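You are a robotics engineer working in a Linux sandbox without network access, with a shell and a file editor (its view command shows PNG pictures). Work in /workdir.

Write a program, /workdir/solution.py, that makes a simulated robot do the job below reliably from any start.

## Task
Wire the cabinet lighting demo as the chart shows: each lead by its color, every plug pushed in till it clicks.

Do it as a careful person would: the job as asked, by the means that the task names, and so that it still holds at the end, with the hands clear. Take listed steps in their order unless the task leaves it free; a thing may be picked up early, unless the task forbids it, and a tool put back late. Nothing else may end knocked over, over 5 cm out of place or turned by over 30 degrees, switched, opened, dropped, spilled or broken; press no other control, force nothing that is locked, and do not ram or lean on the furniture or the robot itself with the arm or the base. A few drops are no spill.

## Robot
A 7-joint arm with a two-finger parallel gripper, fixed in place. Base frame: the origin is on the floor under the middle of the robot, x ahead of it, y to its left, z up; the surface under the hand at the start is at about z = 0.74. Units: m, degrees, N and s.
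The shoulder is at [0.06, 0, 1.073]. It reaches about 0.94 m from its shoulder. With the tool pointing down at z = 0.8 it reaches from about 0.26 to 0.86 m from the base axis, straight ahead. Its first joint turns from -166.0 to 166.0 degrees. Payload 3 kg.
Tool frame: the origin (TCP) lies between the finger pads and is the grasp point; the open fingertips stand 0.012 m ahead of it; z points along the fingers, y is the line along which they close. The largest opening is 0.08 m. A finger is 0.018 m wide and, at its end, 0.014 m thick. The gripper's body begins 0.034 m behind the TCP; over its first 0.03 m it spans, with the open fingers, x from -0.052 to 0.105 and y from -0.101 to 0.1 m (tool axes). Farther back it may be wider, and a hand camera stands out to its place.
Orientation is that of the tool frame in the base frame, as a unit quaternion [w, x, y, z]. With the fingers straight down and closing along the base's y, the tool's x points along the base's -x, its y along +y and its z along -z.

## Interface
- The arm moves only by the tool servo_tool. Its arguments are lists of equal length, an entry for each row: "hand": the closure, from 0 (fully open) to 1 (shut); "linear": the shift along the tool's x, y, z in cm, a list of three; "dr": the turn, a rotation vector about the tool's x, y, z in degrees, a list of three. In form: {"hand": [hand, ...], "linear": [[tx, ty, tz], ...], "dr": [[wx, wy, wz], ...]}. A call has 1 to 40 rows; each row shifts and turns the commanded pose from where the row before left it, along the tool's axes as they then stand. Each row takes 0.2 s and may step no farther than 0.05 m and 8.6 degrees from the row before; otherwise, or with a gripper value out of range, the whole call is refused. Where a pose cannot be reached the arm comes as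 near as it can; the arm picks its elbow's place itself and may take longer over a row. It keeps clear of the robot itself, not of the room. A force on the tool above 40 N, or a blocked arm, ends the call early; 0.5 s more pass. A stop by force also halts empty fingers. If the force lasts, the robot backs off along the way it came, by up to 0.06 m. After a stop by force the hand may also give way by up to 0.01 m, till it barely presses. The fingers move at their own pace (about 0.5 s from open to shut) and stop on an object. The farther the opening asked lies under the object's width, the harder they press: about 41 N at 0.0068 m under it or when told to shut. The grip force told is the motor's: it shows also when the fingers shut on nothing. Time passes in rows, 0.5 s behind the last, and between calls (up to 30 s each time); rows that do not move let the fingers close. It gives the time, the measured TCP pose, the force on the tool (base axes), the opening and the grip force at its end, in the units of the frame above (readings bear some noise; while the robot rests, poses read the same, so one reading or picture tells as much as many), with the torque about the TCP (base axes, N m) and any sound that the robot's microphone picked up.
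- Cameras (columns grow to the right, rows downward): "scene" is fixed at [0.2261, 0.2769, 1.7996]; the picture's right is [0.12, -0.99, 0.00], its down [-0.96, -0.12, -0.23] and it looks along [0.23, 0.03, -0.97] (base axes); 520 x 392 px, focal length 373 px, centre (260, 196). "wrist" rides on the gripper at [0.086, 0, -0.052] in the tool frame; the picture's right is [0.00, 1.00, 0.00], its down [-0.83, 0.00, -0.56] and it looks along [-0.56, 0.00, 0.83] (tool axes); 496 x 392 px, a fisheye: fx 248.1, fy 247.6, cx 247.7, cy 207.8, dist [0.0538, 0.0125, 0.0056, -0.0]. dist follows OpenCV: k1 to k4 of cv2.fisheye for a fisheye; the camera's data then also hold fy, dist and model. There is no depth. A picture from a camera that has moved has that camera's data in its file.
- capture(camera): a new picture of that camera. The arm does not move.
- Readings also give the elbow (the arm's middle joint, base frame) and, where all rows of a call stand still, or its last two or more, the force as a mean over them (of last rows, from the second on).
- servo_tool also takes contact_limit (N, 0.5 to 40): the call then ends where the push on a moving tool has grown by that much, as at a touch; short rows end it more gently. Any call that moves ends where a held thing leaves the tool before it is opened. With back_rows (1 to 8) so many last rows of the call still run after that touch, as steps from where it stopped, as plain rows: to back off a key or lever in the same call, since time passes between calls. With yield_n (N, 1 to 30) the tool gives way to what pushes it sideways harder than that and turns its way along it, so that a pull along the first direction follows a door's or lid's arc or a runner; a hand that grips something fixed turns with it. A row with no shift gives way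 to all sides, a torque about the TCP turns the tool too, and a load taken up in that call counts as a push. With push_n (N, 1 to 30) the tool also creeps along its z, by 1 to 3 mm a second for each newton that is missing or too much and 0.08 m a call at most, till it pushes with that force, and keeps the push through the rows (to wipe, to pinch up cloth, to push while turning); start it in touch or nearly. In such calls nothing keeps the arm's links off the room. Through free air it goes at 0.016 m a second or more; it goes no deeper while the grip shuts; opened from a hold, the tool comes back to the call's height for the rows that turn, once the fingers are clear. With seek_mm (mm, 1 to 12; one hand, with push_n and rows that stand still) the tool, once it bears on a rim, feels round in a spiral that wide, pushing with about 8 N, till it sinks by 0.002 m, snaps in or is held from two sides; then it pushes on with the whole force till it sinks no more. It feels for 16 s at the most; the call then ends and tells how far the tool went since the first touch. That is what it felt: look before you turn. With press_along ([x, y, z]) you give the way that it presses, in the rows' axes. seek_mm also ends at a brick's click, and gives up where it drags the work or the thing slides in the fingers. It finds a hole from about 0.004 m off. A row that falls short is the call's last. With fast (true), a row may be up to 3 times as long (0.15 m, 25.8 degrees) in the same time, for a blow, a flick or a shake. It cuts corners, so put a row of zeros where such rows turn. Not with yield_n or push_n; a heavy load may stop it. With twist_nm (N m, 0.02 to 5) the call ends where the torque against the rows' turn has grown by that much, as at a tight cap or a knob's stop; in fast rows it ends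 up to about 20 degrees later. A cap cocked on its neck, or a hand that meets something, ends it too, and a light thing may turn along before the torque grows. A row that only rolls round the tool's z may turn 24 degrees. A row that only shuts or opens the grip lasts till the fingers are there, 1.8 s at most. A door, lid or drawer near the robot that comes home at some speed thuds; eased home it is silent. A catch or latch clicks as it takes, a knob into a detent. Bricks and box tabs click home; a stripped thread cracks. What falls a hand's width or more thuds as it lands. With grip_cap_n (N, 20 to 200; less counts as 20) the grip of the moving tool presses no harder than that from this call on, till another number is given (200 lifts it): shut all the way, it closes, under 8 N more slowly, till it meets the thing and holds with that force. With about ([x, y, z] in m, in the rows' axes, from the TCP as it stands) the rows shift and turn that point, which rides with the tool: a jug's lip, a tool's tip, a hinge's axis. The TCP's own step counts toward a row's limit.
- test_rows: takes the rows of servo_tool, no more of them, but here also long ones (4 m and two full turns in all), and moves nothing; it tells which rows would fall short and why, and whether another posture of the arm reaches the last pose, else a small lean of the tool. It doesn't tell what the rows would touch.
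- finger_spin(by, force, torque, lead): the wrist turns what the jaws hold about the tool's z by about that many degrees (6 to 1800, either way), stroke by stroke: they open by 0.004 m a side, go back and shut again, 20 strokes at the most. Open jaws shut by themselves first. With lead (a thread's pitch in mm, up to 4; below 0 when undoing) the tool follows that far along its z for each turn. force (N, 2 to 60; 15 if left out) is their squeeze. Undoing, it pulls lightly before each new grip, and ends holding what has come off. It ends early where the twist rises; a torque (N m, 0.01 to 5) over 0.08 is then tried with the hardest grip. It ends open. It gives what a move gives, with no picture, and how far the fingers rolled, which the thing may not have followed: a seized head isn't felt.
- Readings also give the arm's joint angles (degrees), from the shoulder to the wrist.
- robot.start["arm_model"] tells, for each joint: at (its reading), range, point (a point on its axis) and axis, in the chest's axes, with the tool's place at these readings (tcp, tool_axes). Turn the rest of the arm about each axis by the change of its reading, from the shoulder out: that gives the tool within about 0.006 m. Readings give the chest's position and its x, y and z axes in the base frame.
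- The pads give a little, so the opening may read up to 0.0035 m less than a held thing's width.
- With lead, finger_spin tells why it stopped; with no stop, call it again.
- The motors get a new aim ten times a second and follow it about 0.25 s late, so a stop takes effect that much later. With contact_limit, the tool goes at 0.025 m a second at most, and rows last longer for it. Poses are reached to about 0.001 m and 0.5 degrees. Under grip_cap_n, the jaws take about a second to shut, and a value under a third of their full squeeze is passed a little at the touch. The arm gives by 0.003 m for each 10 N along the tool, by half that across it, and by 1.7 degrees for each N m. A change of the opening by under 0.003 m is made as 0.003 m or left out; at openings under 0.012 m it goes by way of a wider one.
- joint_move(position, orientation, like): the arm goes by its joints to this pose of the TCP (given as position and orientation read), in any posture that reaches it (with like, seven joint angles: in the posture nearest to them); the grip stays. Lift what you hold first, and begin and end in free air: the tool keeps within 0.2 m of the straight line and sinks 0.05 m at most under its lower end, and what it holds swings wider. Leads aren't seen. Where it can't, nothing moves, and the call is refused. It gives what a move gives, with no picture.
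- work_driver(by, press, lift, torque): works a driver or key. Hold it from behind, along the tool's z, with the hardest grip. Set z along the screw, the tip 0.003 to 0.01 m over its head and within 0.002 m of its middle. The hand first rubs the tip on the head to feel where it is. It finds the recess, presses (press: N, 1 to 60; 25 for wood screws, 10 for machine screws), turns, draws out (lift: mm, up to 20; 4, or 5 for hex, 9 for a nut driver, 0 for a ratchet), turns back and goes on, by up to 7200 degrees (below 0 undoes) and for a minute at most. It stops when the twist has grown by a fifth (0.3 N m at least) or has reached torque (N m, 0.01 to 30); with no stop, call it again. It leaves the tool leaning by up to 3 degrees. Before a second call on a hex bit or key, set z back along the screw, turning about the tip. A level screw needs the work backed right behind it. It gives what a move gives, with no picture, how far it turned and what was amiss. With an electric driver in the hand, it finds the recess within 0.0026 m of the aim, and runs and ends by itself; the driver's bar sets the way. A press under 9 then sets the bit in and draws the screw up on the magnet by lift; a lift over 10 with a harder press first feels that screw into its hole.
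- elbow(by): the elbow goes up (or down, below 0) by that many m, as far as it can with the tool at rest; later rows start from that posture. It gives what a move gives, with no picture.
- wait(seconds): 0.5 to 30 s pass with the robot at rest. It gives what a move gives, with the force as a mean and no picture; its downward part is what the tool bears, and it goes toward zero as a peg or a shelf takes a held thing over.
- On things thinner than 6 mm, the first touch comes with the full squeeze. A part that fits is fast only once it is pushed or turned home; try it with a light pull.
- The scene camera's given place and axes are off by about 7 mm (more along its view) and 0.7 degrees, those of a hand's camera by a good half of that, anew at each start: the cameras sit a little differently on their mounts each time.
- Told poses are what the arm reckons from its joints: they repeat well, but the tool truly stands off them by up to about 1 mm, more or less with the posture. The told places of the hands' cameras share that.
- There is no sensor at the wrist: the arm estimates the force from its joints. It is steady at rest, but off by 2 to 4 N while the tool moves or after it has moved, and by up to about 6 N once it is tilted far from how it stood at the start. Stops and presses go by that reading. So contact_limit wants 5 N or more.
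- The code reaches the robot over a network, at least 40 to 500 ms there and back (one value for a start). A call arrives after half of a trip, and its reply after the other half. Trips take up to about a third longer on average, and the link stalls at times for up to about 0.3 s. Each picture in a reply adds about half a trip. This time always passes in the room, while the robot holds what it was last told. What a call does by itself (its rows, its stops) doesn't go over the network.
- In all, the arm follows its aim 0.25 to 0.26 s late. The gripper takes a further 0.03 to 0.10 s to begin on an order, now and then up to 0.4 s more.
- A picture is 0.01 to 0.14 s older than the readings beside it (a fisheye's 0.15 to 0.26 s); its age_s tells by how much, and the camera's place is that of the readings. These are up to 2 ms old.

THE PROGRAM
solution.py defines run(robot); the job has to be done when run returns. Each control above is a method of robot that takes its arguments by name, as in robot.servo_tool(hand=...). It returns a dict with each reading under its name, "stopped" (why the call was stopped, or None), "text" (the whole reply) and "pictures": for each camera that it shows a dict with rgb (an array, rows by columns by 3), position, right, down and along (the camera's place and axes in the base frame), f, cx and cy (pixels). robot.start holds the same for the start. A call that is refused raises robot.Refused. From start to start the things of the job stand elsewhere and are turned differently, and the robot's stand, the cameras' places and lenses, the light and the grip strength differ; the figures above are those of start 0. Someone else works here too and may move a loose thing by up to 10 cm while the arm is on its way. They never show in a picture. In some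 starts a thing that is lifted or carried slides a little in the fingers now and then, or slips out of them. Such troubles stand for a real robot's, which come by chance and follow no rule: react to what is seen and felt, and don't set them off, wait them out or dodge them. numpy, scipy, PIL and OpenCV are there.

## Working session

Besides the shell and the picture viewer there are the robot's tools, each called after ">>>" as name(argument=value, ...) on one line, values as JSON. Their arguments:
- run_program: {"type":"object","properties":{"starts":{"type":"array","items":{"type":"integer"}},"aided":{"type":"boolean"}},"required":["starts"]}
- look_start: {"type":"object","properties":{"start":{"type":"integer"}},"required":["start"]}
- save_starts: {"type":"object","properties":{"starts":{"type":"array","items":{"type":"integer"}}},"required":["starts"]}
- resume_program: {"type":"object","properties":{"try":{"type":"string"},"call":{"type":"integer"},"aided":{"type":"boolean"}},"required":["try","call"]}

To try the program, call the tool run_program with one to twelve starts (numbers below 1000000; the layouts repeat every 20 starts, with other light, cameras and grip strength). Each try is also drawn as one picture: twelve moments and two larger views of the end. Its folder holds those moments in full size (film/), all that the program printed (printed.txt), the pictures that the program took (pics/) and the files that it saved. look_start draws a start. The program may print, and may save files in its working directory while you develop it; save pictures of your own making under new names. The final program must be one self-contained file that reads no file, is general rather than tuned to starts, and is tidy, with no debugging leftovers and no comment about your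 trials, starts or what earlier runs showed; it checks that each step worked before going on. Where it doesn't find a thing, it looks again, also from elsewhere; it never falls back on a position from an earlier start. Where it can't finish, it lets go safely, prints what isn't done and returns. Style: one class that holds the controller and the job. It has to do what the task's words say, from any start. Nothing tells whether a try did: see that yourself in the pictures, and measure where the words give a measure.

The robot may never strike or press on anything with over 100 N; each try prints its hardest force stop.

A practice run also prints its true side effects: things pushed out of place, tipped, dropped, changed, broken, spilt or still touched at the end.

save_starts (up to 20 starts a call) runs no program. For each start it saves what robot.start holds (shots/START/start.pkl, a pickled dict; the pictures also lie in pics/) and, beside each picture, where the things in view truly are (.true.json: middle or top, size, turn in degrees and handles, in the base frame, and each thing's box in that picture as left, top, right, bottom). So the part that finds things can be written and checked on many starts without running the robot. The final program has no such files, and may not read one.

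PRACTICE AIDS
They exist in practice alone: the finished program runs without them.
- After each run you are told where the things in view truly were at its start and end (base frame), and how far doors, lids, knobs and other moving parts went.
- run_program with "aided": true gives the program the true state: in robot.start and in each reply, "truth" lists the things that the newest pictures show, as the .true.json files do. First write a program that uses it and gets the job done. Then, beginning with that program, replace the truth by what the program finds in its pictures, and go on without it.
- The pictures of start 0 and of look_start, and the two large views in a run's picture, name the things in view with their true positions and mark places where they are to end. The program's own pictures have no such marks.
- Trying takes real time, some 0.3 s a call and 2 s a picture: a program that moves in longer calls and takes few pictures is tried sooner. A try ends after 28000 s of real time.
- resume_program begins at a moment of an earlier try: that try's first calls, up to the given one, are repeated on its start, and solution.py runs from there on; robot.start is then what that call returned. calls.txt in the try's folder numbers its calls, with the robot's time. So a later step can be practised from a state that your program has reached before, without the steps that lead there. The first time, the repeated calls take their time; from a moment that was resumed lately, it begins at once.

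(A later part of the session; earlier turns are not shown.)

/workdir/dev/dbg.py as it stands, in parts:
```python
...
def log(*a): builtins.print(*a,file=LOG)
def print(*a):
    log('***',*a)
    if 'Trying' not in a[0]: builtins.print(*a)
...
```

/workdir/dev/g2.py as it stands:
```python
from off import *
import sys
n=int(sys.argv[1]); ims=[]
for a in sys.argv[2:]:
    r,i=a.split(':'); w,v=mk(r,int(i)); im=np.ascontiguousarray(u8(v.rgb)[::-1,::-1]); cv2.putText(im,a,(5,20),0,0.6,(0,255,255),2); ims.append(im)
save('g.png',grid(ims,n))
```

>>> run_program(starts=[40,45,46,49,52,58,62,64,67,68,71,74])

```text
start 40: the program ran to its end; ended at 1023 s after 560 calls; force stops 0; side effects: none; picture: runs/018_start40/film.png
truly, at the start (base frame, m): purple lead middle [0.275, 0.32, 0.743]; purple plug middle [0.36, 0.399, 0.746], turned -67.0 degrees; purple plug middle [0.391, 0.326, 0.746], turned -67.0 degrees; yellow lead middle [0.167, 0.48, 0.743]; yellow plug middle [0.26, 0.55, 0.746], turned -74.0 degrees; yellow plug middle [0.283, 0.473, 0.746], turned -74.0 degrees; orange lead middle [0.433, 0.244, 0.743]; orange plug middle [0.489, 0.346, 0.746], turned -49.0 degrees; orange plug middle [0.541, 0.286, 0.746], turned -49.0 degrees; red lead middle [0.728, -0.13, 0.743]; red plug middle [0.748, -0.015, 0.746], turned -30.0 degrees; red plug middle [0.817, -0.055, 0.746], turned -30.0 degrees; green lead middle [0.531, 0.141, 0.743]; green plug middle [0.558, 0.255, 0.746], turned -33.0 degrees; green plug middle [0.625, 0.211, 0.746], turned -33.0 degrees; blue lead middle [0.533, 0.052, 0.744]
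truly, at the end (base frame, m): purple lead middle [0.375, 0.407, 0.755]; purple plug middle [0.358, 0.556, 0.77], turned -45.0 degrees; purple plug middle [0.524, 0.389, 0.77], turned -45.0 degrees; yellow lead middle [0.38, 0.381, 0.755]; yellow plug middle [0.425, 0.488, 0.77], turned -45.0 degrees; yellow plug middle [0.491, 0.423, 0.77], turned -45.0 degrees; orange lead middle [0.512, 0.249, 0.755]; orange plug middle [0.557, 0.356, 0.77], turned -45.0 degrees; orange plug middle [0.622, 0.291, 0.77], turned -45.0 degrees; red lead middle [0.69, 0.099, 0.761]; red plug middle [0.653, 0.258, 0.77], turned -42.0 degrees; red plug middle [0.828, 0.085, 0.771], turned -44.0 degrees; green lead middle [0.711, 0.078, 0.76]; green plug middle [0.684, 0.229, 0.77], turned -44.0 degrees; green plug middle [0.867, 0.046, 0.77], turned -45.0 degrees; blue lead middle [0.677, 0.085, 0.753]
All twelve plugs clicked in as the chart shows and are still home.

start 45: the program ran to its end; ended at 837 s after 501 calls; force stops 0; side effects: none; picture: runs/018_start45/film.png
truly, at the start (base frame, m): purple lead middle [0.361, 0.356, 0.743]; purple plug middle [0.368, 0.472, 0.746], turned -23.0 degrees; purple plug middle [0.441, 0.44, 0.746], turned -23.0 degrees; yellow lead middle [0.256, 0.508, 0.743]; yellow plug middle [0.308, 0.613, 0.746], turned -46.0 degrees; yellow plug middle [0.363, 0.555, 0.746], turned -46.0 degrees; orange lead middle [0.472, 0.259, 0.743]; orange plug middle [0.523, 0.358, 0.746], turned -42.0 degrees; orange plug middle [0.583, 0.305, 0.746], turned -42.0 degrees; red lead middle [0.644, 0.027, 0.743]; red plug middle [0.708, 0.123, 0.746], turned -57.0 degrees; red plug middle [0.757, 0.058, 0.746], turned -54.0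 degrees; green lead middle [0.482, 0.147, 0.742]; green plug middle [0.534, 0.25, 0.746], turned -45.0 degrees; green plug middle [0.59, 0.193, 0.746], turned -47.0 degrees; blue lead middle [0.556, 0.072, 0.743]
truly, at the end (base frame, m): purple lead middle [0.41, 0.443, 0.755]; purple plug middle [0.393, 0.591, 0.77], turned -45.0 degrees; purple plug middle [0.559, 0.425, 0.77], turned -45.0 degrees; yellow lead middle [0.415, 0.416, 0.755]; yellow plug middle [0.46, 0.524, 0.77], turned -45.0 degrees; yellow plug middle [0.526, 0.458, 0.77], turned -45.0 degrees; orange lead middle [0.54, 0.292, 0.755]; orange plug middle [0.592, 0.392, 0.77], turned -45.0 degrees; orange plug middle [0.657, 0.326, 0.77], turned -45.0 degrees; red lead middle [0.712, 0.144, 0.757]; red plug middle [0.689, 0.295, 0.77], turned -44.0 degrees; red plug middle [0.863, 0.121, 0.771], turned -45.0 degrees; green lead middle [0.749, 0.111, 0.759]; green plug middle [0.72, 0.264, 0.77], turned -45.0 degrees; green plug middle [0.902, 0.081, 0.77], turned -44.0 degrees; blue lead middle [0.716, 0.117, 0.753]
All twelve plugs clicked in as the chart shows and are still home.

start 46: the program ran to its end; ended at 1620 s after 1154 calls; force stops 0; side effects: none; picture: runs/018_start46/film.png
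truly, at the start (base frame, m): purple lead middle [0.265, 0.493, 0.744]; purple plug middle [0.351, 0.573, 0.746], turned -64.0 degrees; purple plug middle [0.381, 0.499, 0.746], turned -69.0 degrees; yellow lead middle [0.225, 0.583, 0.744]; yellow plug middle [0.227, 0.703, 0.746], turned -19.0 degrees; yellow plug middle [0.299, 0.67, 0.746], turned -23.0 degrees; orange lead middle [0.368, 0.454, 0.743]; orange plug middle [0.442, 0.544, 0.746], turned -60.0 degrees; orange plug middle [0.483, 0.475, 0.746], turned -60.0 degrees; red lead middle [0.635, 0.04, 0.742]; red plug middle [0.684, 0.146, 0.746], turned -45.0 degrees; red plug middle [0.741, 0.09, 0.746], turned -45.0 degrees; green lead middle [0.585, 0.245, 0.743]; green plug middle [0.582, 0.362, 0.746], turned -19.0 degrees; green plug middle [0.658, 0.337, 0.746], turned -18.0 degrees; blue lead middle [0.571, 0.165, 0.744]
truly, at the end (base frame, m): purple lead middle [0.41, 0.548, 0.761]; purple plug middle [0.357, 0.695, 0.769], turned -44.0 degrees; purple plug middle [0.524, 0.531, 0.77], turned -45.0 degrees; yellow lead middle [0.431, 0.52, 0.763]; yellow plug middle [0.425, 0.629, 0.769], turned -44.0 degrees; yellow plug middle [0.49, 0.564, 0.771], turned -45.0 degrees; orange lead middle [0.513, 0.389, 0.755]; orange plug middle [0.557, 0.498, 0.77], turned -45.0 degrees; orange plug middle [0.622, 0.433, 0.77], turned -45.0 degrees; red lead middle [0.676, 0.251, 0.757]; red plug middle [0.653, 0.401, 0.77], turned -44.0 degrees; red plug middle [0.828, 0.227, 0.77], turned -45.0 degrees; green lead middle [0.717, 0.215, 0.757]; green plug middle [0.684, 0.37, 0.77], turned -45.0 degrees; green plug middle [0.867, 0.188, 0.77], turned -45.0 degrees; blue lead middle [0.684, 0.222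, 0.75]
All twelve plugs clicked in as the chart shows and are still home.

start 49: the program ran to its end; ended at 917 s after 584 calls; force stops 0; side effects: none; picture: runs/018_start49/film.png
truly, at the start (base frame, m): purple lead middle [0.278, 0.401, 0.743]; purple plug middle [0.361, 0.492, 0.746], turned -74.0 degrees; purple plug middle [0.383, 0.415, 0.746], turned -74.0 degrees; yellow lead middle [0.177, 0.411, 0.743]; yellow plug middle [0.22, 0.519, 0.746], turned -42.0 degrees; yellow plug middle [0.28, 0.466, 0.746], turned -42.0 degrees; orange lead middle [0.371, 0.335, 0.743]; orange plug middle [0.469, 0.399, 0.746], turned -77.0 degrees; orange plug middle [0.487, 0.321, 0.746], turned -77.0 degrees; red lead middle [0.733, -0.056, 0.743]; red plug middle [0.749, 0.059, 0.746], turned -28.0 degrees; red plug middle [0.82, 0.022, 0.746], turned -28.0 degrees; green lead middle [0.52, 0.178, 0.743]; green plug middle [0.575, 0.28, 0.746], turned -48.0 degrees; green plug middle [0.628, 0.22, 0.746], turned -48.0 degrees; blue lead middle [0.601, 0.032, 0.743]
truly, at the end (base frame, m): purple lead middle [0.346, 0.438, 0.755]; purple plug middle [0.322, 0.591, 0.77], turned -45.0 degrees; purple plug middle [0.488, 0.425, 0.77], turned -45.0 degrees; yellow lead middle [0.344, 0.416, 0.755]; yellow plug middle [0.389, 0.524, 0.77], turned -45.0 degrees; yellow plug middle [0.455, 0.458, 0.77], turned -45.0 degrees; orange lead middle [0.477, 0.284, 0.755]; orange plug middle [0.522, 0.392, 0.77], turned -45.0 degrees; orange plug middle [0.587, 0.326, 0.77], turned -45.0 degrees; red lead middle [0.642, 0.144, 0.756]; red plug middle [0.618, 0.295, 0.77], turned -45.0 degrees; red plug middle [0.792, 0.121, 0.77],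 turned -45.0 degrees; green lead middle [0.678, 0.112, 0.754]; green plug middle [0.649, 0.264, 0.77], turned -45.0 degrees; green plug middle [0.831, 0.082, 0.77], turned -45.0 degrees; blue lead middle [0.637, 0.126, 0.751]
All twelve plugs clicked in as the chart shows and are still home.

start 52: the program ran to its end; ended at 1417 s after 957 calls; force stops 0; side effects: none; picture: runs/018_start52/film.png
truly, at the start (base frame, m): purple lead middle [0.308, 0.342, 0.743]; purple plug middle [0.389, 0.425, 0.746], turned -64.0 degrees; purple plug middle [0.425, 0.353, 0.746], turned -64.0 degrees; yellow lead middle [0.252, 0.475, 0.743]; yellow plug middle [0.325, 0.565, 0.746], turned -59.0 degrees; yellow plug middle [0.366, 0.497, 0.746], turned -59.0 degrees; orange lead middle [0.407, 0.364, 0.743]; orange plug middle [0.452, 0.472, 0.746], turned -43.0 degrees; orange plug middle [0.51, 0.418, 0.746], turned -43.0 degrees; red lead middle [0.777, -0.1, 0.743]; red plug middle [0.776, 0.017, 0.746], turned -20.0 degrees; red plug middle [0.852, -0.01, 0.746], turned -20.0 degrees; green lead middle [0.494, 0.132, 0.742]; green plug middle [0.539, 0.24, 0.746], turned -43.0 degrees; green plug middle [0.598, 0.185, 0.746], turned -43.0 degrees; blue lead middle [0.704, 0.081, 0.743]
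truly, at the end (base frame, m): purple lead middle [0.419, 0.437, 0.755]; purple plug middle [0.393, 0.591, 0.77], turned -45.0 degrees; purple plug middle [0.559, 0.425, 0.77], turned -45.0 degrees; yellow lead middle [0.424, 0.409, 0.755]; yellow plug middle [0.46, 0.524, 0.77], turned -45.0 degrees; yellow plug middle [0.526, 0.458, 0.77], turned -45.0 degrees; orange lead middle [0.531, 0.34, 0.758]; orange plug middle [0.592, 0.391, 0.77], turned -44.0 degrees; orange plug middle [0.657, 0.326, 0.77], turned -45.0 degrees; red lead middle [0.726, 0.096, 0.752]; red plug middle [0.688, 0.243, 0.746], turned -5.0 degrees; red plug middle [0.863, 0.12, 0.77], turned -45.0 degrees; green lead middle [0.752, 0.082, 0.75]; green plug middle [0.703, 0.236, 0.746], turned -9.0 degrees; green plug middle [0.902, 0.082, 0.77], turned -46.0 degrees; blue lead middle [0.717, 0.117, 0.75]
Stopped: there were too many setbacks. Not done: splitter A.

start 58: the program ran to its end; ended at 1014 s after 556 calls; force stops 0; side effects: none; picture: runs/018_start58/film.png
truly, at the start (base frame, m): purple lead middle [0.365, 0.363, 0.743]; purple plug middle [0.387, 0.478, 0.746], turned -31.0 degrees; purple plug middle [0.456, 0.437, 0.746], turned -31.0 degrees; yellow lead middle [0.189, 0.481, 0.743]; yellow plug middle [0.282, 0.552, 0.746], turned -73.0 degrees; yellow plug middle [0.305, 0.475, 0.746], turned -73.0 degrees; orange lead middle [0.443, 0.287, 0.743]; orange plug middle [0.511, 0.383, 0.746], turned -55.0 degrees; orange plug middle [0.555, 0.315, 0.746], turned -52.0 degrees; red lead middle [0.702, -0.095, 0.742]; red plug middle [0.757, 0.008, 0.746], turned -48.0 degrees; red plug middle [0.811, -0.052, 0.746], turned -48.0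 degrees; green lead middle [0.431, 0.184, 0.742]; green plug middle [0.487, 0.287, 0.746], turned -52.0 degrees; green plug middle [0.541, 0.224, 0.746], turned -48.0 degrees; blue lead middle [0.658, 0.052, 0.743]
truly, at the end (base frame, m): purple lead middle [0.41, 0.443, 0.754]; purple plug middle [0.393, 0.591, 0.77], turned -45.0 degrees; purple plug middle [0.559, 0.425, 0.77], turned -45.0 degrees; yellow lead middle [0.415, 0.416, 0.755]; yellow plug middle [0.46, 0.524, 0.77], turned -45.0 degrees; yellow plug middle [0.526, 0.458, 0.77], turned -45.0 degrees; orange lead middle [0.547, 0.284, 0.755]; orange plug middle [0.592, 0.392, 0.77], turned -45.0 degrees; orange plug middle [0.657, 0.326, 0.77], turned -45.0 degrees; red lead middle [0.711, 0.144, 0.758]; red plug middle [0.689, 0.295, 0.77], turned -44.0 degrees; red plug middle [0.863, 0.121, 0.77], turned -47.0 degrees; green lead middle [0.748, 0.111, 0.758]; green plug middle [0.72, 0.264, 0.77], turned -45.0 degrees; green plug middle [0.902, 0.082, 0.77], turned -45.0 degrees; blue lead middle [0.714, 0.119, 0.753]
All twelve plugs clicked in as the chart shows and are still home.

start 62: the program ran to its end; ended at 809 s after 451 calls; force stops 0; side effects: none; picture: runs/018_start62/film.png
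truly, at the start (base frame, m): purple lead middle [0.195, 0.421, 0.743]; purple plug middle [0.273, 0.508, 0.746], turned -62.0 degrees; purple plug middle [0.311, 0.437, 0.746], turned -62.0 degrees; yellow lead middle [0.134, 0.525, 0.743]; yellow plug middle [0.204, 0.618, 0.746], turned -57.0 degrees; yellow plug middle [0.248, 0.551, 0.746], turned -57.0 degrees; orange lead middle [0.302, 0.299, 0.743]; orange plug middle [0.364, 0.398, 0.746], turned -53.0 degrees; orange plug middle [0.413, 0.334, 0.746], turned -53.0 degrees; red lead middle [0.553, -0.016, 0.742]; red plug middle [0.642, 0.059, 0.746], turned -71.0 degrees; red plug middle [0.669, -0.016, 0.746], turned -71.0 degrees; green lead middle [0.391, 0.244, 0.743]; green plug middle [0.479, 0.321, 0.746], turned -69.0 degrees; green plug middle [0.508, 0.246, 0.746], turned -69.0 degrees; blue lead middle [0.502, 0.076, 0.743]
truly, at the end (base frame, m): purple lead middle [0.305, 0.478, 0.754]; purple plug middle [0.287, 0.626, 0.77], turned -45.0 degrees; purple plug middle [0.453, 0.46, 0.77], turned -45.0 degrees; yellow lead middle [0.309, 0.452, 0.755]; yellow plug middle [0.354, 0.559, 0.77], turned -45.0 degrees; yellow plug middle [0.42, 0.493, 0.77], turned -45.0 degrees; orange lead middle [0.444, 0.317, 0.755]; orange plug middle [0.486, 0.427, 0.77], turned -45.0 degrees; orange plug middle [0.551, 0.362, 0.77], turned -45.0 degrees; red lead middle [0.607, 0.179, 0.757]; red plug middle [0.583, 0.331, 0.77], turned -45.0 degrees; red plug middle [0.757, 0.156, 0.77], turned -45.0 degrees; green lead middle [0.643, 0.146, 0.758]; green plug middle [0.614, 0.3, 0.77], turned -45.0 degrees; green plug middle [0.796, 0.117, 0.77], turned -45.0 degrees; blue lead middle [0.609, 0.154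, 0.752]
All twelve plugs clicked in as the chart shows and are still home.

start 64: the program ran to its end; ended at 947 s after 543 calls; force stops 0; side effects: none; picture: runs/018_start64/film.png
truly, at the start (base frame, m): purple lead middle [0.352, 0.385, 0.743]; purple plug middle [0.398, 0.49, 0.746], turned -42.0 degrees; purple plug middle [0.459, 0.438, 0.746], turned -45.0 degrees; yellow lead middle [0.243, 0.357, 0.741]; yellow plug middle [0.252, 0.474, 0.746], turned -23.0 degrees; yellow plug middle [0.33, 0.435, 0.748], turned -29.0 degrees; orange lead middle [0.429, 0.256, 0.744]; orange plug middle [0.51, 0.343, 0.746], turned -63.0 degrees; orange plug middle [0.544, 0.269, 0.746], turned -62.0 degrees; red lead middle [0.73, -0.076, 0.743]; red plug middle [0.785, 0.026, 0.746], turned -48.0 degrees; red plug middle [0.838, -0.033, 0.746], turned -48.0 degrees; green lead middle [0.517, 0.236, 0.743]; green plug middle [0.599, 0.318, 0.746], turned -65.0 degrees; green plug middle [0.633, 0.245, 0.746], turned -65.0 degrees; blue lead middle [0.566, 0.072, 0.743]
truly, at the end (base frame, m): purple lead middle [0.409, 0.443, 0.758]; purple plug middle [0.393, 0.591, 0.77], turned -45.0 degrees; purple plug middle [0.559, 0.425, 0.77], turned -45.0 degrees; yellow lead middle [0.416, 0.416, 0.754]; yellow plug middle [0.46, 0.524, 0.77], turned -45.0 degrees; yellow plug middle [0.526, 0.458, 0.77], turned -45.0 degrees; orange lead middle [0.55, 0.281, 0.755]; orange plug middle [0.592, 0.392, 0.77], turned -45.0 degrees; orange plug middle [0.657, 0.326, 0.77], turned -45.0 degrees; red lead middle [0.709, 0.146, 0.758]; red plug middle [0.689, 0.295, 0.77], turned -45.0 degrees; red plug middle [0.862, 0.121, 0.77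], turned -48.0 degrees; green lead middle [0.743, 0.116, 0.757]; green plug middle [0.72, 0.264, 0.77], turned -44.0 degrees; green plug middle [0.901, 0.083, 0.77], turned -49.0 degrees; blue lead middle [0.714, 0.119, 0.751]
All twelve plugs clicked in as the chart shows and are still home.

start 67: the program ran to its end; ended at 1027 s after 572 calls; force stops 0; side effects: none; picture: runs/018_start67/film.png
truly, at the start (base frame, m): purple lead middle [0.313, 0.391, 0.743]; purple plug middle [0.359, 0.51, 0.746], turned -31.0 degrees; purple plug middle [0.413, 0.434, 0.746], turned -42.0 degrees; yellow lead middle [0.234, 0.597, 0.743]; yellow plug middle [0.322, 0.674, 0.746], turned -69.0 degrees; yellow plug middle [0.351, 0.599, 0.746], turned -69.0 degrees; orange lead middle [0.398, 0.339, 0.743]; orange plug middle [0.463, 0.431, 0.746], turned -52.0 degrees; orange plug middle [0.512, 0.372, 0.746], turned -57.0 degrees; red lead middle [0.787, 0.026, 0.743]; red plug middle [0.774, 0.142, 0.746], turned -14.0 degrees; red plug middle [0.852, 0.122, 0.746], turned -14.0 degrees; green lead middle [0.514, 0.32, 0.743]; green plug middle [0.593, 0.411, 0.746], turned -65.0 degrees; green plug middle [0.626, 0.338, 0.746], turned -65.0 degrees; blue lead middle [0.607, 0.068, 0.742]
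truly, at the end (base frame, m): purple lead middle [0.411, 0.513, 0.754]; purple plug middle [0.393, 0.662, 0.77], turned -45.0 degrees; purple plug middle [0.559, 0.495, 0.77], turned -45.0 degrees; yellow lead middle [0.415, 0.487, 0.755]; yellow plug middle [0.46, 0.594, 0.77], turned -45.0 degrees; yellow plug middle [0.526, 0.529, 0.77], turned -45.0 degrees; orange lead middle [0.55, 0.352, 0.755]; orange plug middle [0.592, 0.462, 0.77], turned -45.0 degrees; orange plug middle [0.657, 0.397, 0.77], turned -45.0 degrees; red lead middle [0.712, 0.215, 0.754]; red plug middle [0.689, 0.366, 0.77], turned -44.0 degrees; red plug middle [0.863, 0.192, 0.77], turned -47.0 degrees; green lead middle [0.752, 0.179, 0.756]; green plug middle [0.72, 0.335, 0.77], turned -44.0 degrees; green plug middle [0.902, 0.153, 0.77], turned -45.0 degrees; blue lead middle [0.715, 0.189, 0.755]
All twelve plugs clicked in as the chart shows and are still home.

start 68: the program ran to its end; ended at 879 s after 533 calls; force stops 0; side effects: none; picture: runs/018_start68/film.png
truly, at the start (base frame, m): purple lead middle [0.344, 0.359, 0.743]; purple plug middle [0.376, 0.471, 0.746], turned -36.0 degrees; purple plug middle [0.44, 0.424, 0.746], turned -36.0 degrees; yellow lead middle [0.273, 0.477, 0.743]; yellow plug middle [0.29, 0.593, 0.746], turned -29.0 degrees; yellow plug middle [0.36, 0.554, 0.746], turned -29.0 degrees; orange lead middle [0.437, 0.31, 0.743]; orange plug middle [0.512, 0.399, 0.746], turned -60.0 degrees; orange plug middle [0.552, 0.329, 0.746], turned -60.0 degrees; red lead middle [0.811, -0.033, 0.743]; red plug middle [0.858, 0.074, 0.746], turned -44.0 degrees; red plug middle [0.916, 0.019, 0.746], turned -44.0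 degrees; green lead middle [0.54, 0.129, 0.743]; green plug middle [0.559, 0.244, 0.746], turned -29.0 degrees; green plug middle [0.629, 0.205, 0.746], turned -29.0 degrees; blue lead middle [0.66, 0.027, 0.743]
truly, at the end (base frame, m): purple lead middle [0.41, 0.443, 0.755]; purple plug middle [0.393, 0.591, 0.77], turned -45.0 degrees; purple plug middle [0.559, 0.425, 0.77], turned -45.0 degrees; yellow lead middle [0.416, 0.416, 0.756]; yellow plug middle [0.46, 0.524, 0.77], turned -45.0 degrees; yellow plug middle [0.526, 0.458, 0.77], turned -45.0 degrees; orange lead middle [0.547, 0.285, 0.755]; orange plug middle [0.592, 0.392, 0.77], turned -45.0 degrees; orange plug middle [0.657, 0.326, 0.77], turned -45.0 degrees; red lead middle [0.712, 0.144, 0.759]; red plug middle [0.689, 0.295, 0.77], turned -45.0 degrees; red plug middle [0.863, 0.121, 0.771], turned -45.0 degrees; green lead middle [0.749, 0.11, 0.758]; green plug middle [0.72, 0.264, 0.77], turned -45.0 degrees; green plug middle [0.902, 0.082, 0.77], turned -45.0 degrees; blue lead middle [0.715, 0.119, 0.753]
All twelve plugs clicked in as the chart shows and are still home.

start 71: the program ran to its end; ended at 798 s after 495 calls; force stops 0; side effects: none; picture: runs/018_start71/film.png
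truly, at the start (base frame, m): purple lead middle [0.282, 0.438, 0.743]; purple plug middle [0.348, 0.534, 0.746], turned -55.0 degrees; purple plug middle [0.394, 0.469, 0.746], turned -55.0 degrees; yellow lead middle [0.118, 0.509, 0.743]; yellow plug middle [0.217, 0.57, 0.746], turned -79.0 degrees; yellow plug middle [0.233, 0.492, 0.746], turned -79.0 degrees; orange lead middle [0.382, 0.329, 0.743]; orange plug middle [0.427, 0.437, 0.746], turned -43.0 degrees; orange plug middle [0.486, 0.383, 0.746], turned -43.0 degrees; red lead middle [0.646, 0.045, 0.743]; red plug middle [0.701, 0.147, 0.746], turned -48.0 degrees; red plug middle [0.754, 0.087, 0.746], turned -48.0 degrees; green lead middle [0.45, 0.257, 0.743]; green plug middle [0.514, 0.354, 0.746], turned -53.0 degrees; green plug middle [0.562, 0.29, 0.746], turned -53.0 degrees; blue lead middle [0.545, 0.153, 0.743]
truly, at the end (base frame, m): purple lead middle [0.34, 0.513, 0.757]; purple plug middle [0.322, 0.662, 0.77], turned -45.0 degrees; purple plug middle [0.488, 0.495, 0.77], turned -45.0 degrees; yellow lead middle [0.345, 0.487, 0.754]; yellow plug middle [0.389, 0.594, 0.77], turned -45.0 degrees; yellow plug middle [0.455, 0.529, 0.77], turned -45.0 degrees; orange lead middle [0.476, 0.355, 0.755]; orange plug middle [0.522, 0.462, 0.77], turned -45.0 degrees; orange plug middle [0.587, 0.397, 0.77], turned -45.0 degrees; red lead middle [0.641, 0.215, 0.755]; red plug middle [0.618, 0.366, 0.77], turned -45.0 degrees; red plug middle [0.792, 0.191, 0.77], turned -46.0 degrees; green lead middle [0.678, 0.182, 0.757]; green plug middle [0.649, 0.335, 0.77], turned -45.0 degrees; green plug middle [0.831, 0.152, 0.77], turned -45.0 degrees; blue lead middle [0.642, 0.191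, 0.75]
All twelve plugs clicked in as the chart shows and are still home.

start 74: the program ran to its end; ended at 1122 s after 560 calls; force stops 0; side effects: none; picture: runs/018_start74/film.png
truly, at the start (base frame, m): purple lead middle [0.27, 0.396, 0.743]; purple plug middle [0.335, 0.503, 0.746], turned -69.0 degrees; purple plug middle [0.364, 0.428, 0.746], turned -69.0 degrees; yellow lead middle [0.179, 0.384, 0.743]; yellow plug middle [0.177, 0.501, 0.746], turned -19.0 degrees; yellow plug middle [0.252, 0.475, 0.746], turned -19.0 degrees; orange lead middle [0.416, 0.246, 0.743]; orange plug middle [0.422, 0.363, 0.746], turned -23.0 degrees; orange plug middle [0.496, 0.331, 0.746], turned -23.0 degrees; red lead middle [0.729, -0.045, 0.743]; red plug middle [0.78, 0.06, 0.746], turned -46.0 degrees; red plug middle [0.836, 0.002, 0.746], turned -46.0 degrees; green lead middle [0.521, 0.179, 0.743]; green plug middle [0.57, 0.285, 0.746], turned -45.0 degrees; green plug middle [0.627, 0.229, 0.746], turned -45.0 degrees; blue lead middle [0.616, 0.071, 0.743]
truly, at the end (base frame, m): purple lead middle [0.348, 0.437, 0.757]; purple plug middle [0.322, 0.591, 0.77], turned -45.0 degrees; purple plug middle [0.488, 0.425, 0.77], turned -45.0 degrees; yellow lead middle [0.338, 0.423, 0.754]; yellow plug middle [0.388, 0.524, 0.771], turned -47.0 degrees; yellow plug middle [0.454, 0.458, 0.77], turned -48.0 degrees; orange lead middle [0.476, 0.284, 0.755]; orange plug middle [0.522, 0.392, 0.77], turned -45.0 degrees; orange plug middle [0.587, 0.326, 0.77], turned -45.0 degrees; red lead middle [0.642, 0.143, 0.759]; red plug middle [0.618, 0.295, 0.77], turned -45.0 degrees; red plug middle [0.793, 0.12, 0.77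], turned -44.0 degrees; green lead middle [0.678, 0.111, 0.758]; green plug middle [0.649, 0.264, 0.77], turned -45.0 degrees; green plug middle [0.831, 0.082, 0.77], turned -45.0 degrees; blue lead middle [0.642, 0.12, 0.752]
All twelve plugs clicked in as the chart shows and are still home.
```

```bash
cd /workdir; python3 - <<'E'
import glob,re,numpy as np
rows=[]
for d in sorted(glob.glob('/workdir/runs/01[678]_start*')):
    T=open(d+'/log.txt').read()
    if 'All twelve' not in T: continue
    last={}
    for m in re.finditer(r'seat (\d+) v(\d+) \[(.*?)\] b(\S+) fit (\S+)',T):
        last[int(m[1])]=float(m[3].split()[1])
    r=[last[k] for k in range(12)]; rows.append(r)
    if min(r)<0.1 or max(r)>1.6: print(d[-11:],r)
R=np.array(rows); print(len(R)); print('med',np.median(R,0)); print('mad',(1.48*np.median(abs(R-np.median(R,0)),0)).round(2))
print('run med',np.median(R,1).round(1))
E
awk '/DROP/{c++} c>=4' runs/018_start52/log.txt | sed -E 's/array//g; s/ +/ /g; s/the force on the tool changed by as much as was aske?//' | grep -v "seat\|hover\|hold" | head -60| cut -c1-130; grep -c . runs/018_start46/log.txt; grep '\*\*\*' runs/018_start46/log.txt | uniq -c
```

```text
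016_start37 [1.0, -0.2, 0.5, 1.3, 0.6, 0.6, 1.2, 0.6, 0.5, 0.6, 0.7, 0.6]
016_start44 [1.1, -0.4, 0.4, 0.7, 0.3, 0.2, 1.1, 0.3, 0.3, 0.8, 0.5, 0.7]
016_start47 [0.9, -0.5, 0.0, 0.8, 0.2, 0.1, 1.0, -0.0, 0.4, 0.5, 1.5, 1.1]
016_start51 [1.6, -0.1, 0.9, 1.3, 0.9, 1.2, 1.8, 1.2, 0.9, 0.9, 0.9, 0.7]
016_start54 [1.9, 0.5, 1.0, 0.9, 0.6, 0.3, 1.2, 0.3, 0.1, 1.5, 0.6, 1.1]
016_start57 [1.3, -0.2, 0.5, 1.2, 0.7, 0.8, 1.1, 0.2, 0.3, -0.4, 1.1, 0.4]
017_start41 [1.8, 0.6, 1.1, 1.0, 0.7, 0.5, 0.9, -0.0, 0.4, 0.7, 0.3, 0.6]
017_start43 [1.6, 0.1, 0.7, 1.0, 0.3, 0.2, 1.1, -0.0, -0.9, 0.6, 0.8, 0.3]
017_start52 [2.0, -1.2, 1.0, 1.0, 0.6, 0.6, 1.7, 1.0, 0.9, 0.4, 0.9, -0.3]
017_start55 [0.9, 0.3, 0.6, 1.1, 0.6, 0.4, 0.2, -0.0, -0.3, -0.1, 0.2, -0.0]
017_start58 [1.2, 0.5, 0.7, 0.8, 0.5, 0.4, 1.4, 1.0, 0.8, 0.7, 1.0, 0.0]
017_start59 [1.4, 0.3, 0.5, 1.1, 0.6, 0.5, 1.3, 0.6, 0.6, 0.8, 0.9, -0.3]
018_start40 [1.0, 0.5, 1.1, 0.9, 0.4, 0.5, -0.3, 0.5, 0.5, 0.6, 0.9, 0.5]
018_start45 [1.5, 0.6, 0.8, 1.1, 0.5, 0.4, 0.9, 0.4, 0.1, 0.7, 0.7, -0.0]
018_start46 [-1.6, -0.7, 0.7, 0.6, 0.5, 0.4, 1.6, 0.8, -0.6, 1.4, 1.1, 0.7]
018_start49 [1.2, -0.0, 0.6, 1.0, 0.5, 0.1, 0.9, 0.5, -1.0, -0.1, 0.7, 0.3]
018_start62 [2.0, 0.4, 1.0, 1.7, 1.3, 1.1, 1.5, 0.7, 0.6, 0.9, 1.1, 0.8]
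018_start64 [0.3, 0.1, 0.4, 0.8, 0.1, 0.3, 0.0, -0.3, -0.9, 0.6, 0.3, 0.3]
018_start68 [0.8, -0.2, 0.2, 0.5, 0.2, 0.5, 1.0, 0.1, 0.4, 0.8, 1.0, 0.0]
018_start71 [1.3, 0.2, 0.9, 1.2, 0.7, 0.8, 0.9, 0.3, 0.1, -1.2, 0.3, 0.6]
018_start74 [2.1, 0.1, 0.4, 1.4, 0.9, 0.6, 1.2, 0.4, 0.4, 0.4, 0.8, 0.4]
30
med [1.3  0.25 0.65 1.   0.6  0.5  1.1  0.4  0.4  0.7  0.8  0.5 ]
mad [0.44 0.37 0.22 0.3  0.15 0.15 0.3  0.3  0.37 0.22 0.3  0.37]
run med [0.6 0.8 0.4 0.8 0.4 0.6 0.6 0.9 0.8 1.  0.6 0.6 0.4 0.6 0.9 0.8 0.2 0.8
 0.6 0.5 0.6 0.6 0.5 0.8 1.  0.3 0.6 0.4 0.6 0.5]
DROP at 1.0 [ 0.395 -0.105 0.057]
*** Trying again: dropped on purpose.
PURPLE t446 v51 (0.185 -0.133 b-19 f0.88 s0.98) (0.262 -0.159 b-15 f0.88 s0.99)
 take (0.262 -0.159 b-15 f0.88 s0.99) v51 -> 3 cord 36 {} clut 0 tilt 15 back 5 sw 0 op 26
 shut w11.1 h16.4
 push [ 0.2 3.9 -0.6] -> [ 0.2 11.9 -0.8] 4.1s [ 1. -17. 3.] OK
PURPLE t484 v54 (0.184 -0.126 b25 f0.88 s0.99)
 take (0.184 -0.126 b25 f0.88 s0.99) v54 -> 0 cord 40 {} clut 7 tilt 15 back 5 sw 0 op 19
 shut w11.1 h14.9
 push [ 0.3 3.3 -0.2] -> [ 0.1 11.5 -0.4] 4.3s [ 5. -20. 4.] OK
YELLOW t524 v57 (0.040 -0.079 b-15 f0.88 s1.00) (0.118 -0.098 b-13 f0.74 s0.84)
 take (0.118 -0.098 b-13 f0.74 s0.84) v57 -> None cord 35 {'purple': -1} clut 60 tilt 20 back 2 sw 0 op 19
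 tow ('2.7 op16', ([ 0.107, -0.147, 0.013]), ([-0.013, -0.058, 0.003]), ([ 0.105, -0.155, 0.006]))
 shut w1.0 h13.1
YELLOW t544 v58 (0.040 -0.080 b-14 f0.87 s1.00) (0.106 -0.156 b-12 f0.88 s1.00)
 take (0.106 -0.156 b-12 f0.88 s1.00) v58 -> None cord 31 {} clut 0 tilt 15 back 5 sw 0 op 26
 aside 0.235
 shut w11.1 h15.9
YELLOW t577 v60 (0.045 -0.079 b25 f0.89 s0.99) (0.246 -0.080 b-4 f0.89 s1.00)
 take (0.046 -0.078 b26 f0.88 s1.00) v61 -> 1 cord 40 {} clut 0 tilt 15 back 5 sw 0 op 26
 shut w11.1 h16.3
 push [ 0.4 3.9 -0.1] -> [ 0.3 11.5 -0.3] 4.2s [ 1. -21. 4.] OK
YELLOW t618 v64 (0.246 -0.077 b-13 f0.82 s1.00)
 take (0.246 -0.077 b-13 f0.82 s1.00) v64 -> 2 cord 40 {} clut 0 tilt 15 back 5 sw 0 op 26
 shut w11.1 h17.3
 push [0.3 3.9 0. ] -> [ 0.1 10.9 0. ] 4.2s [ 0. -22. 4.] OK
RED t655 v68 (0.501 -0.045 b48 f0.88 s1.00)
 take (0.501 -0.045 b48 f0.88 s1.00) v68 -> 6 cord 40 {} None
 take (0.501 -0.045 b48 f0.88 s1.00) v68 -> None cord 40 {} None
 tow ('40.7 op20', ([ 0.543, -0.085, 0.013]), ([ 0.003, -0.09 , 0.003]), ([ 0.544, -0.115, 0.006]))
 STOP t664 row 11:  w 0.02 F [-0.1, 0.4, 1.4] [ 0.543 -0.085 0.016]
 shut w2.9 h13.5
 STOP t674 row 4:  w 0.0029 F [2.2, 0.2, 1.2] [ 0.543 -0.09 0.018]
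RED t680 v69 (0.524 -0.038 b27 f0.80 s0.94)
 take (0.524 -0.039 b29 f0.83 s0.93) v70 -> 6 cord 25 {} None
 take (0.524 -0.039 b29 f0.83 s0.93) v70 -> None cord 25 {} None
 tow ('50.3 op16', ([ 0.553, -0.088, 0.013]), ([ 0.029, -0.117, 0.003]), ([ 0.567, -0.149, 0.006]))
 shut w2.7 h12.9
 STOP t699 row 4:  w 0.0027 F [1.5, 2.7, 0.7] [ 0.553 -0.092 0.018]
RED t705 v72 (0.582 -0.123 b-145 f0.36 s0.51)
 take (0.582 -0.123 b-145 f0.36 s0.51) v72 -> 6 cord 27 {'blue': -6} None
 take (0.582 -0.123 b-145 f0.36 s0.51) v72 -> None cord 27 {'blue': -6} None
*** Trying again: the red plug is no longer where it lay.
RED t715 v75 (0.522 -0.044 b33 f0.90 s0.93)
 take (0.522 -0.045 b35 f0.88 s0.98) v76 -> 6 cord 40 {} None
 take (0.522 -0.045 b35 f0.88 s0.98) v76 -> None cord 40 {} None
 tow ('37.3 op16', ([ 0.551, -0.085, 0.013]), ([-0.007, -0.09 , 0.003]), ([ 0.548, -0.124, 0.006]))
 shut w2.7 h13.5
 STOP t730 row 4:  w 0.0027 F [0.2, -1.4, -0.9] [ 0.55 -0.091 0.018]
 HEARD t730 pop
RED t736 v77 (0.523 -0.049 b35 f0.90 s0.94)
 take (0.523 -0.050 b37 f0.88 s0.94) v78 -> 6 cord 40 {} clut 210 tilt 10 back 13 sw -12 op 24
 tow ('38.7 op16', ([ 0.553, -0.09 , 0.013]), ([-0.007, -0.09 , 0.003]), ([ 0.55 , -0.128, 0.006]))
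 STOP t747 row 10:  w 0.0156 F [-0.6, -0.9, 1.1] [ 0.552 -0.09 0.016]
 STOP t754 row 10:  w 0.0237 F [-0.3, -1.4, 0.7] [ 0.554 -0.09 0.016]
*** Trying again: the fingers met something on their way down.
ORANGE t766 v81 (0.197 -0.054 b15 f0.87 s1.00) (0.402 -0.086 b-36 f0.90 s1.00)
 take (0.197 -0.054 b16 f0.88 s1.00) v82 -> 4 cord 40 {'yellow': 29, 'purple': 19} clut 0 tilt 15 back 5 sw 0 op 26
 tow ('22.4 op16', ([ 0.206, -0.087, 0.013]), ([ 0.008, -0.029, 0.003]), ([ 0.204, -0.079, 0.006]))
 shut w11.1 h16.1
276
      1 *** Trying again: dropped on purpose.
      1 *** Trying again: there is no room yet to take the green plug.
      3 *** Trying again: dropped on purpose.
      1 *** Trying again: the yellow plug is no longer where it lay.
      2 *** Trying again: the green plug can't be taken where it lies.
      1 *** Trying again: no loose green plug is to be seen.
      1 *** Trying again: the fingers met something on their way down.
      1 *** Trying again: the green plug can't be taken where it lies.
      1 *** Trying again: no loose green plug is to be seen.
      1 *** Trying again: the green plug is no longer where it lay.
      3 *** Trying again: no loose green plug is to be seen.
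      1 *** Trying again: a plug is no longer home.
      1 *** All twelve plugs clicked in as the chart shows and are still home.
```

```bash
cd /workdir; F='s/array//g; s/ +/ /g; s/the force on the tool changed by as much as was aske?//'; tail -22 runs/018_start52/log.txt | sed -E "$F" | grep -v "seat\|hover\|hold" | cut -c1-130; echo; grep -B12 -A12 -m1 "green plug can't" runs/018_start46/log.txt | sed -E "$F" | grep -v "hover\|hold" | cut -c1-130; cd dev; python3 g2.py 3 018_start52:68 018_start52:70 018_start52:78 018_start52:$(ls ../runs/018_start52/v*.pkl | tail -2 | head -1| sed -E 's/.*v0*([0-9]+).pkl/\1/') 018_start46:$(grep -B3 -m1 "green plug can't" ../runs/018_start46/log.txt | grep -o " v[0-9]*" | tail -1 | tr -d ' v') 018_start46:$(grep "seat 0" ../runs/018_start46/log.txt | tail -1 | grep -o " v[0-9]*" | tr -d ' v')
```

```text
RED t1342 v129 (0.524 -0.050 b40 f0.88 s0.92)
 take (0.524 -0.050 b40 f0.88 s0.92) v129 -> 6 cord 40 {} clut 542 tilt 25 back 13 sw -25 op 29
 tow ('108.1 op16', ([ 0.567, -0.101, 0.013]), ([ 0. , -0.09 , 0.003]), ([ 0.567, -0.122, 0.006]))
 STOP t1350 row 11:  w 0.016 F [-0.1, -1.1, 2.9] [ 0.567 -0.1 0.016]
 STOP t1357 row 11:  w 0.0241 F [-0.1, -1.0, 2.5] [ 0.567 -0.1 0.016]
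*** Trying again: the fingers met something on their way down.
RED t1367 v131 (0.525 -0.051 b40 f0.88 s0.92)
 take (0.525 -0.051 b40 f0.88 s0.92) v131 -> 6 cord 40 {} clut 532 tilt 20 back 13 sw -25 op 29
 tow ('113.3 op16', ([ 0.586, -0.127, 0.013]), ([ 0.116, -0.032, 0.003]), ([ 0.606, -0.132, 0.006]))
 STOP t1376 row 11:  w 0.016 F [-1.4, -1.5, 2.2] [ 0.586 -0.126 0.017]
 STOP t1383 row 11:  w 0.0241 F [-0.3, -1.3, 2.5] [ 0.587 -0.127 0.016]
*** Trying again: the fingers met something on their way down.
RED t1393 v133 (0.524 -0.051 b40 f0.87 s0.91)
 take (0.524 -0.051 b40 f0.87 s0.91) v133 -> 6 cord 40 {} clut 559 tilt 20 back 13 sw -25 op 29
 tow ('109.6 op16', ([ 0.62 , -0.171, 0.013]), ([0.12 , 0.002, 0.003]), ([ 0.597, -0.143, 0.006]))
 STOP t1403 row 11:  w 0.016 F [0.4, -1.3, 1.6] [ 0.62 -0.17 0.016]
 STOP t1410 row 11:  w 0.0241 F [-0.2, -1.0, 0.6] [ 0.62 -0.171 0.016]
*** Trying again: the fingers met something on their way down.
*** Stopped: there were too many setbacks. Not done: splitter A.
real 1348 cpu 62

 shut w11.4 h17.8
 STOP t838 row 7:  w 0.0114 F [0.3, -1.7, -0.6] [ 0.258 -0.03 0.039]
 seek [-0.3 0.9 0.6] -> [-0.3 10.5 0. ] 4.9s [ 1. -11. 1.] OK
 seat 11 v85 None
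scan (0, -0.13) v90 {'r': [], 'o': [], 'y': [], 'g': [[0.57, -0.03]], 'b': [], 'p': []}
scan (0.05, -0.2) v95 {'r': [], 'o': [], 'y': [], 'g': [[0.57, -0.03]], 'b': [], 'p': []}
GREEN t897 v96 (0.568 -0.036 b3 f0.41 s0.69)
 take (0.568 -0.036 b3 f0.41 s0.69) v96 -> 11 cord 14 {} None
 take (0.568 -0.036 b3 f0.41 s0.69) v96 -> None cord 14 {} None
 tow None
*** Trying again: the green plug can't be taken where it lies.
 seat 11 v98 None
scan (0, -0.13) v103 {'r': [], 'o': [], 'y': [], 'g': [[0.57, -0.03]], 'b': [], 'p': []}
GREEN t932 v104 (0.568 -0.037 b3 f0.37 s0.70)
 take (0.568 -0.037 b3 f0.37 s0.70) v104 -> 11 cord 13 {} None
 take (0.568 -0.037 b3 f0.37 s0.70) v104 -> None cord 13 {} None
 tow None
*** Trying again: the green plug can't be taken where it lies.
 seat 11 v106 None
scan (0, -0.13) v111 {'r': [], 'o': [], 'y': [], 'g': [[0.57, -0.03]], 'b': [], 'p': []}
scan (0.05, -0.2) v116 {'r': [], 'o': [], 'y': [], 'g': [[0.57, -0.03]], 'b': [], 'p': []}
scan (-0.08, -0.08) v121 {'r': [], 'o': [], 'y': [], 'g': [[0.57, -0.04]], 'b': [], 'p': []}
*** Trying again: no loose green plug is to be seen.
```

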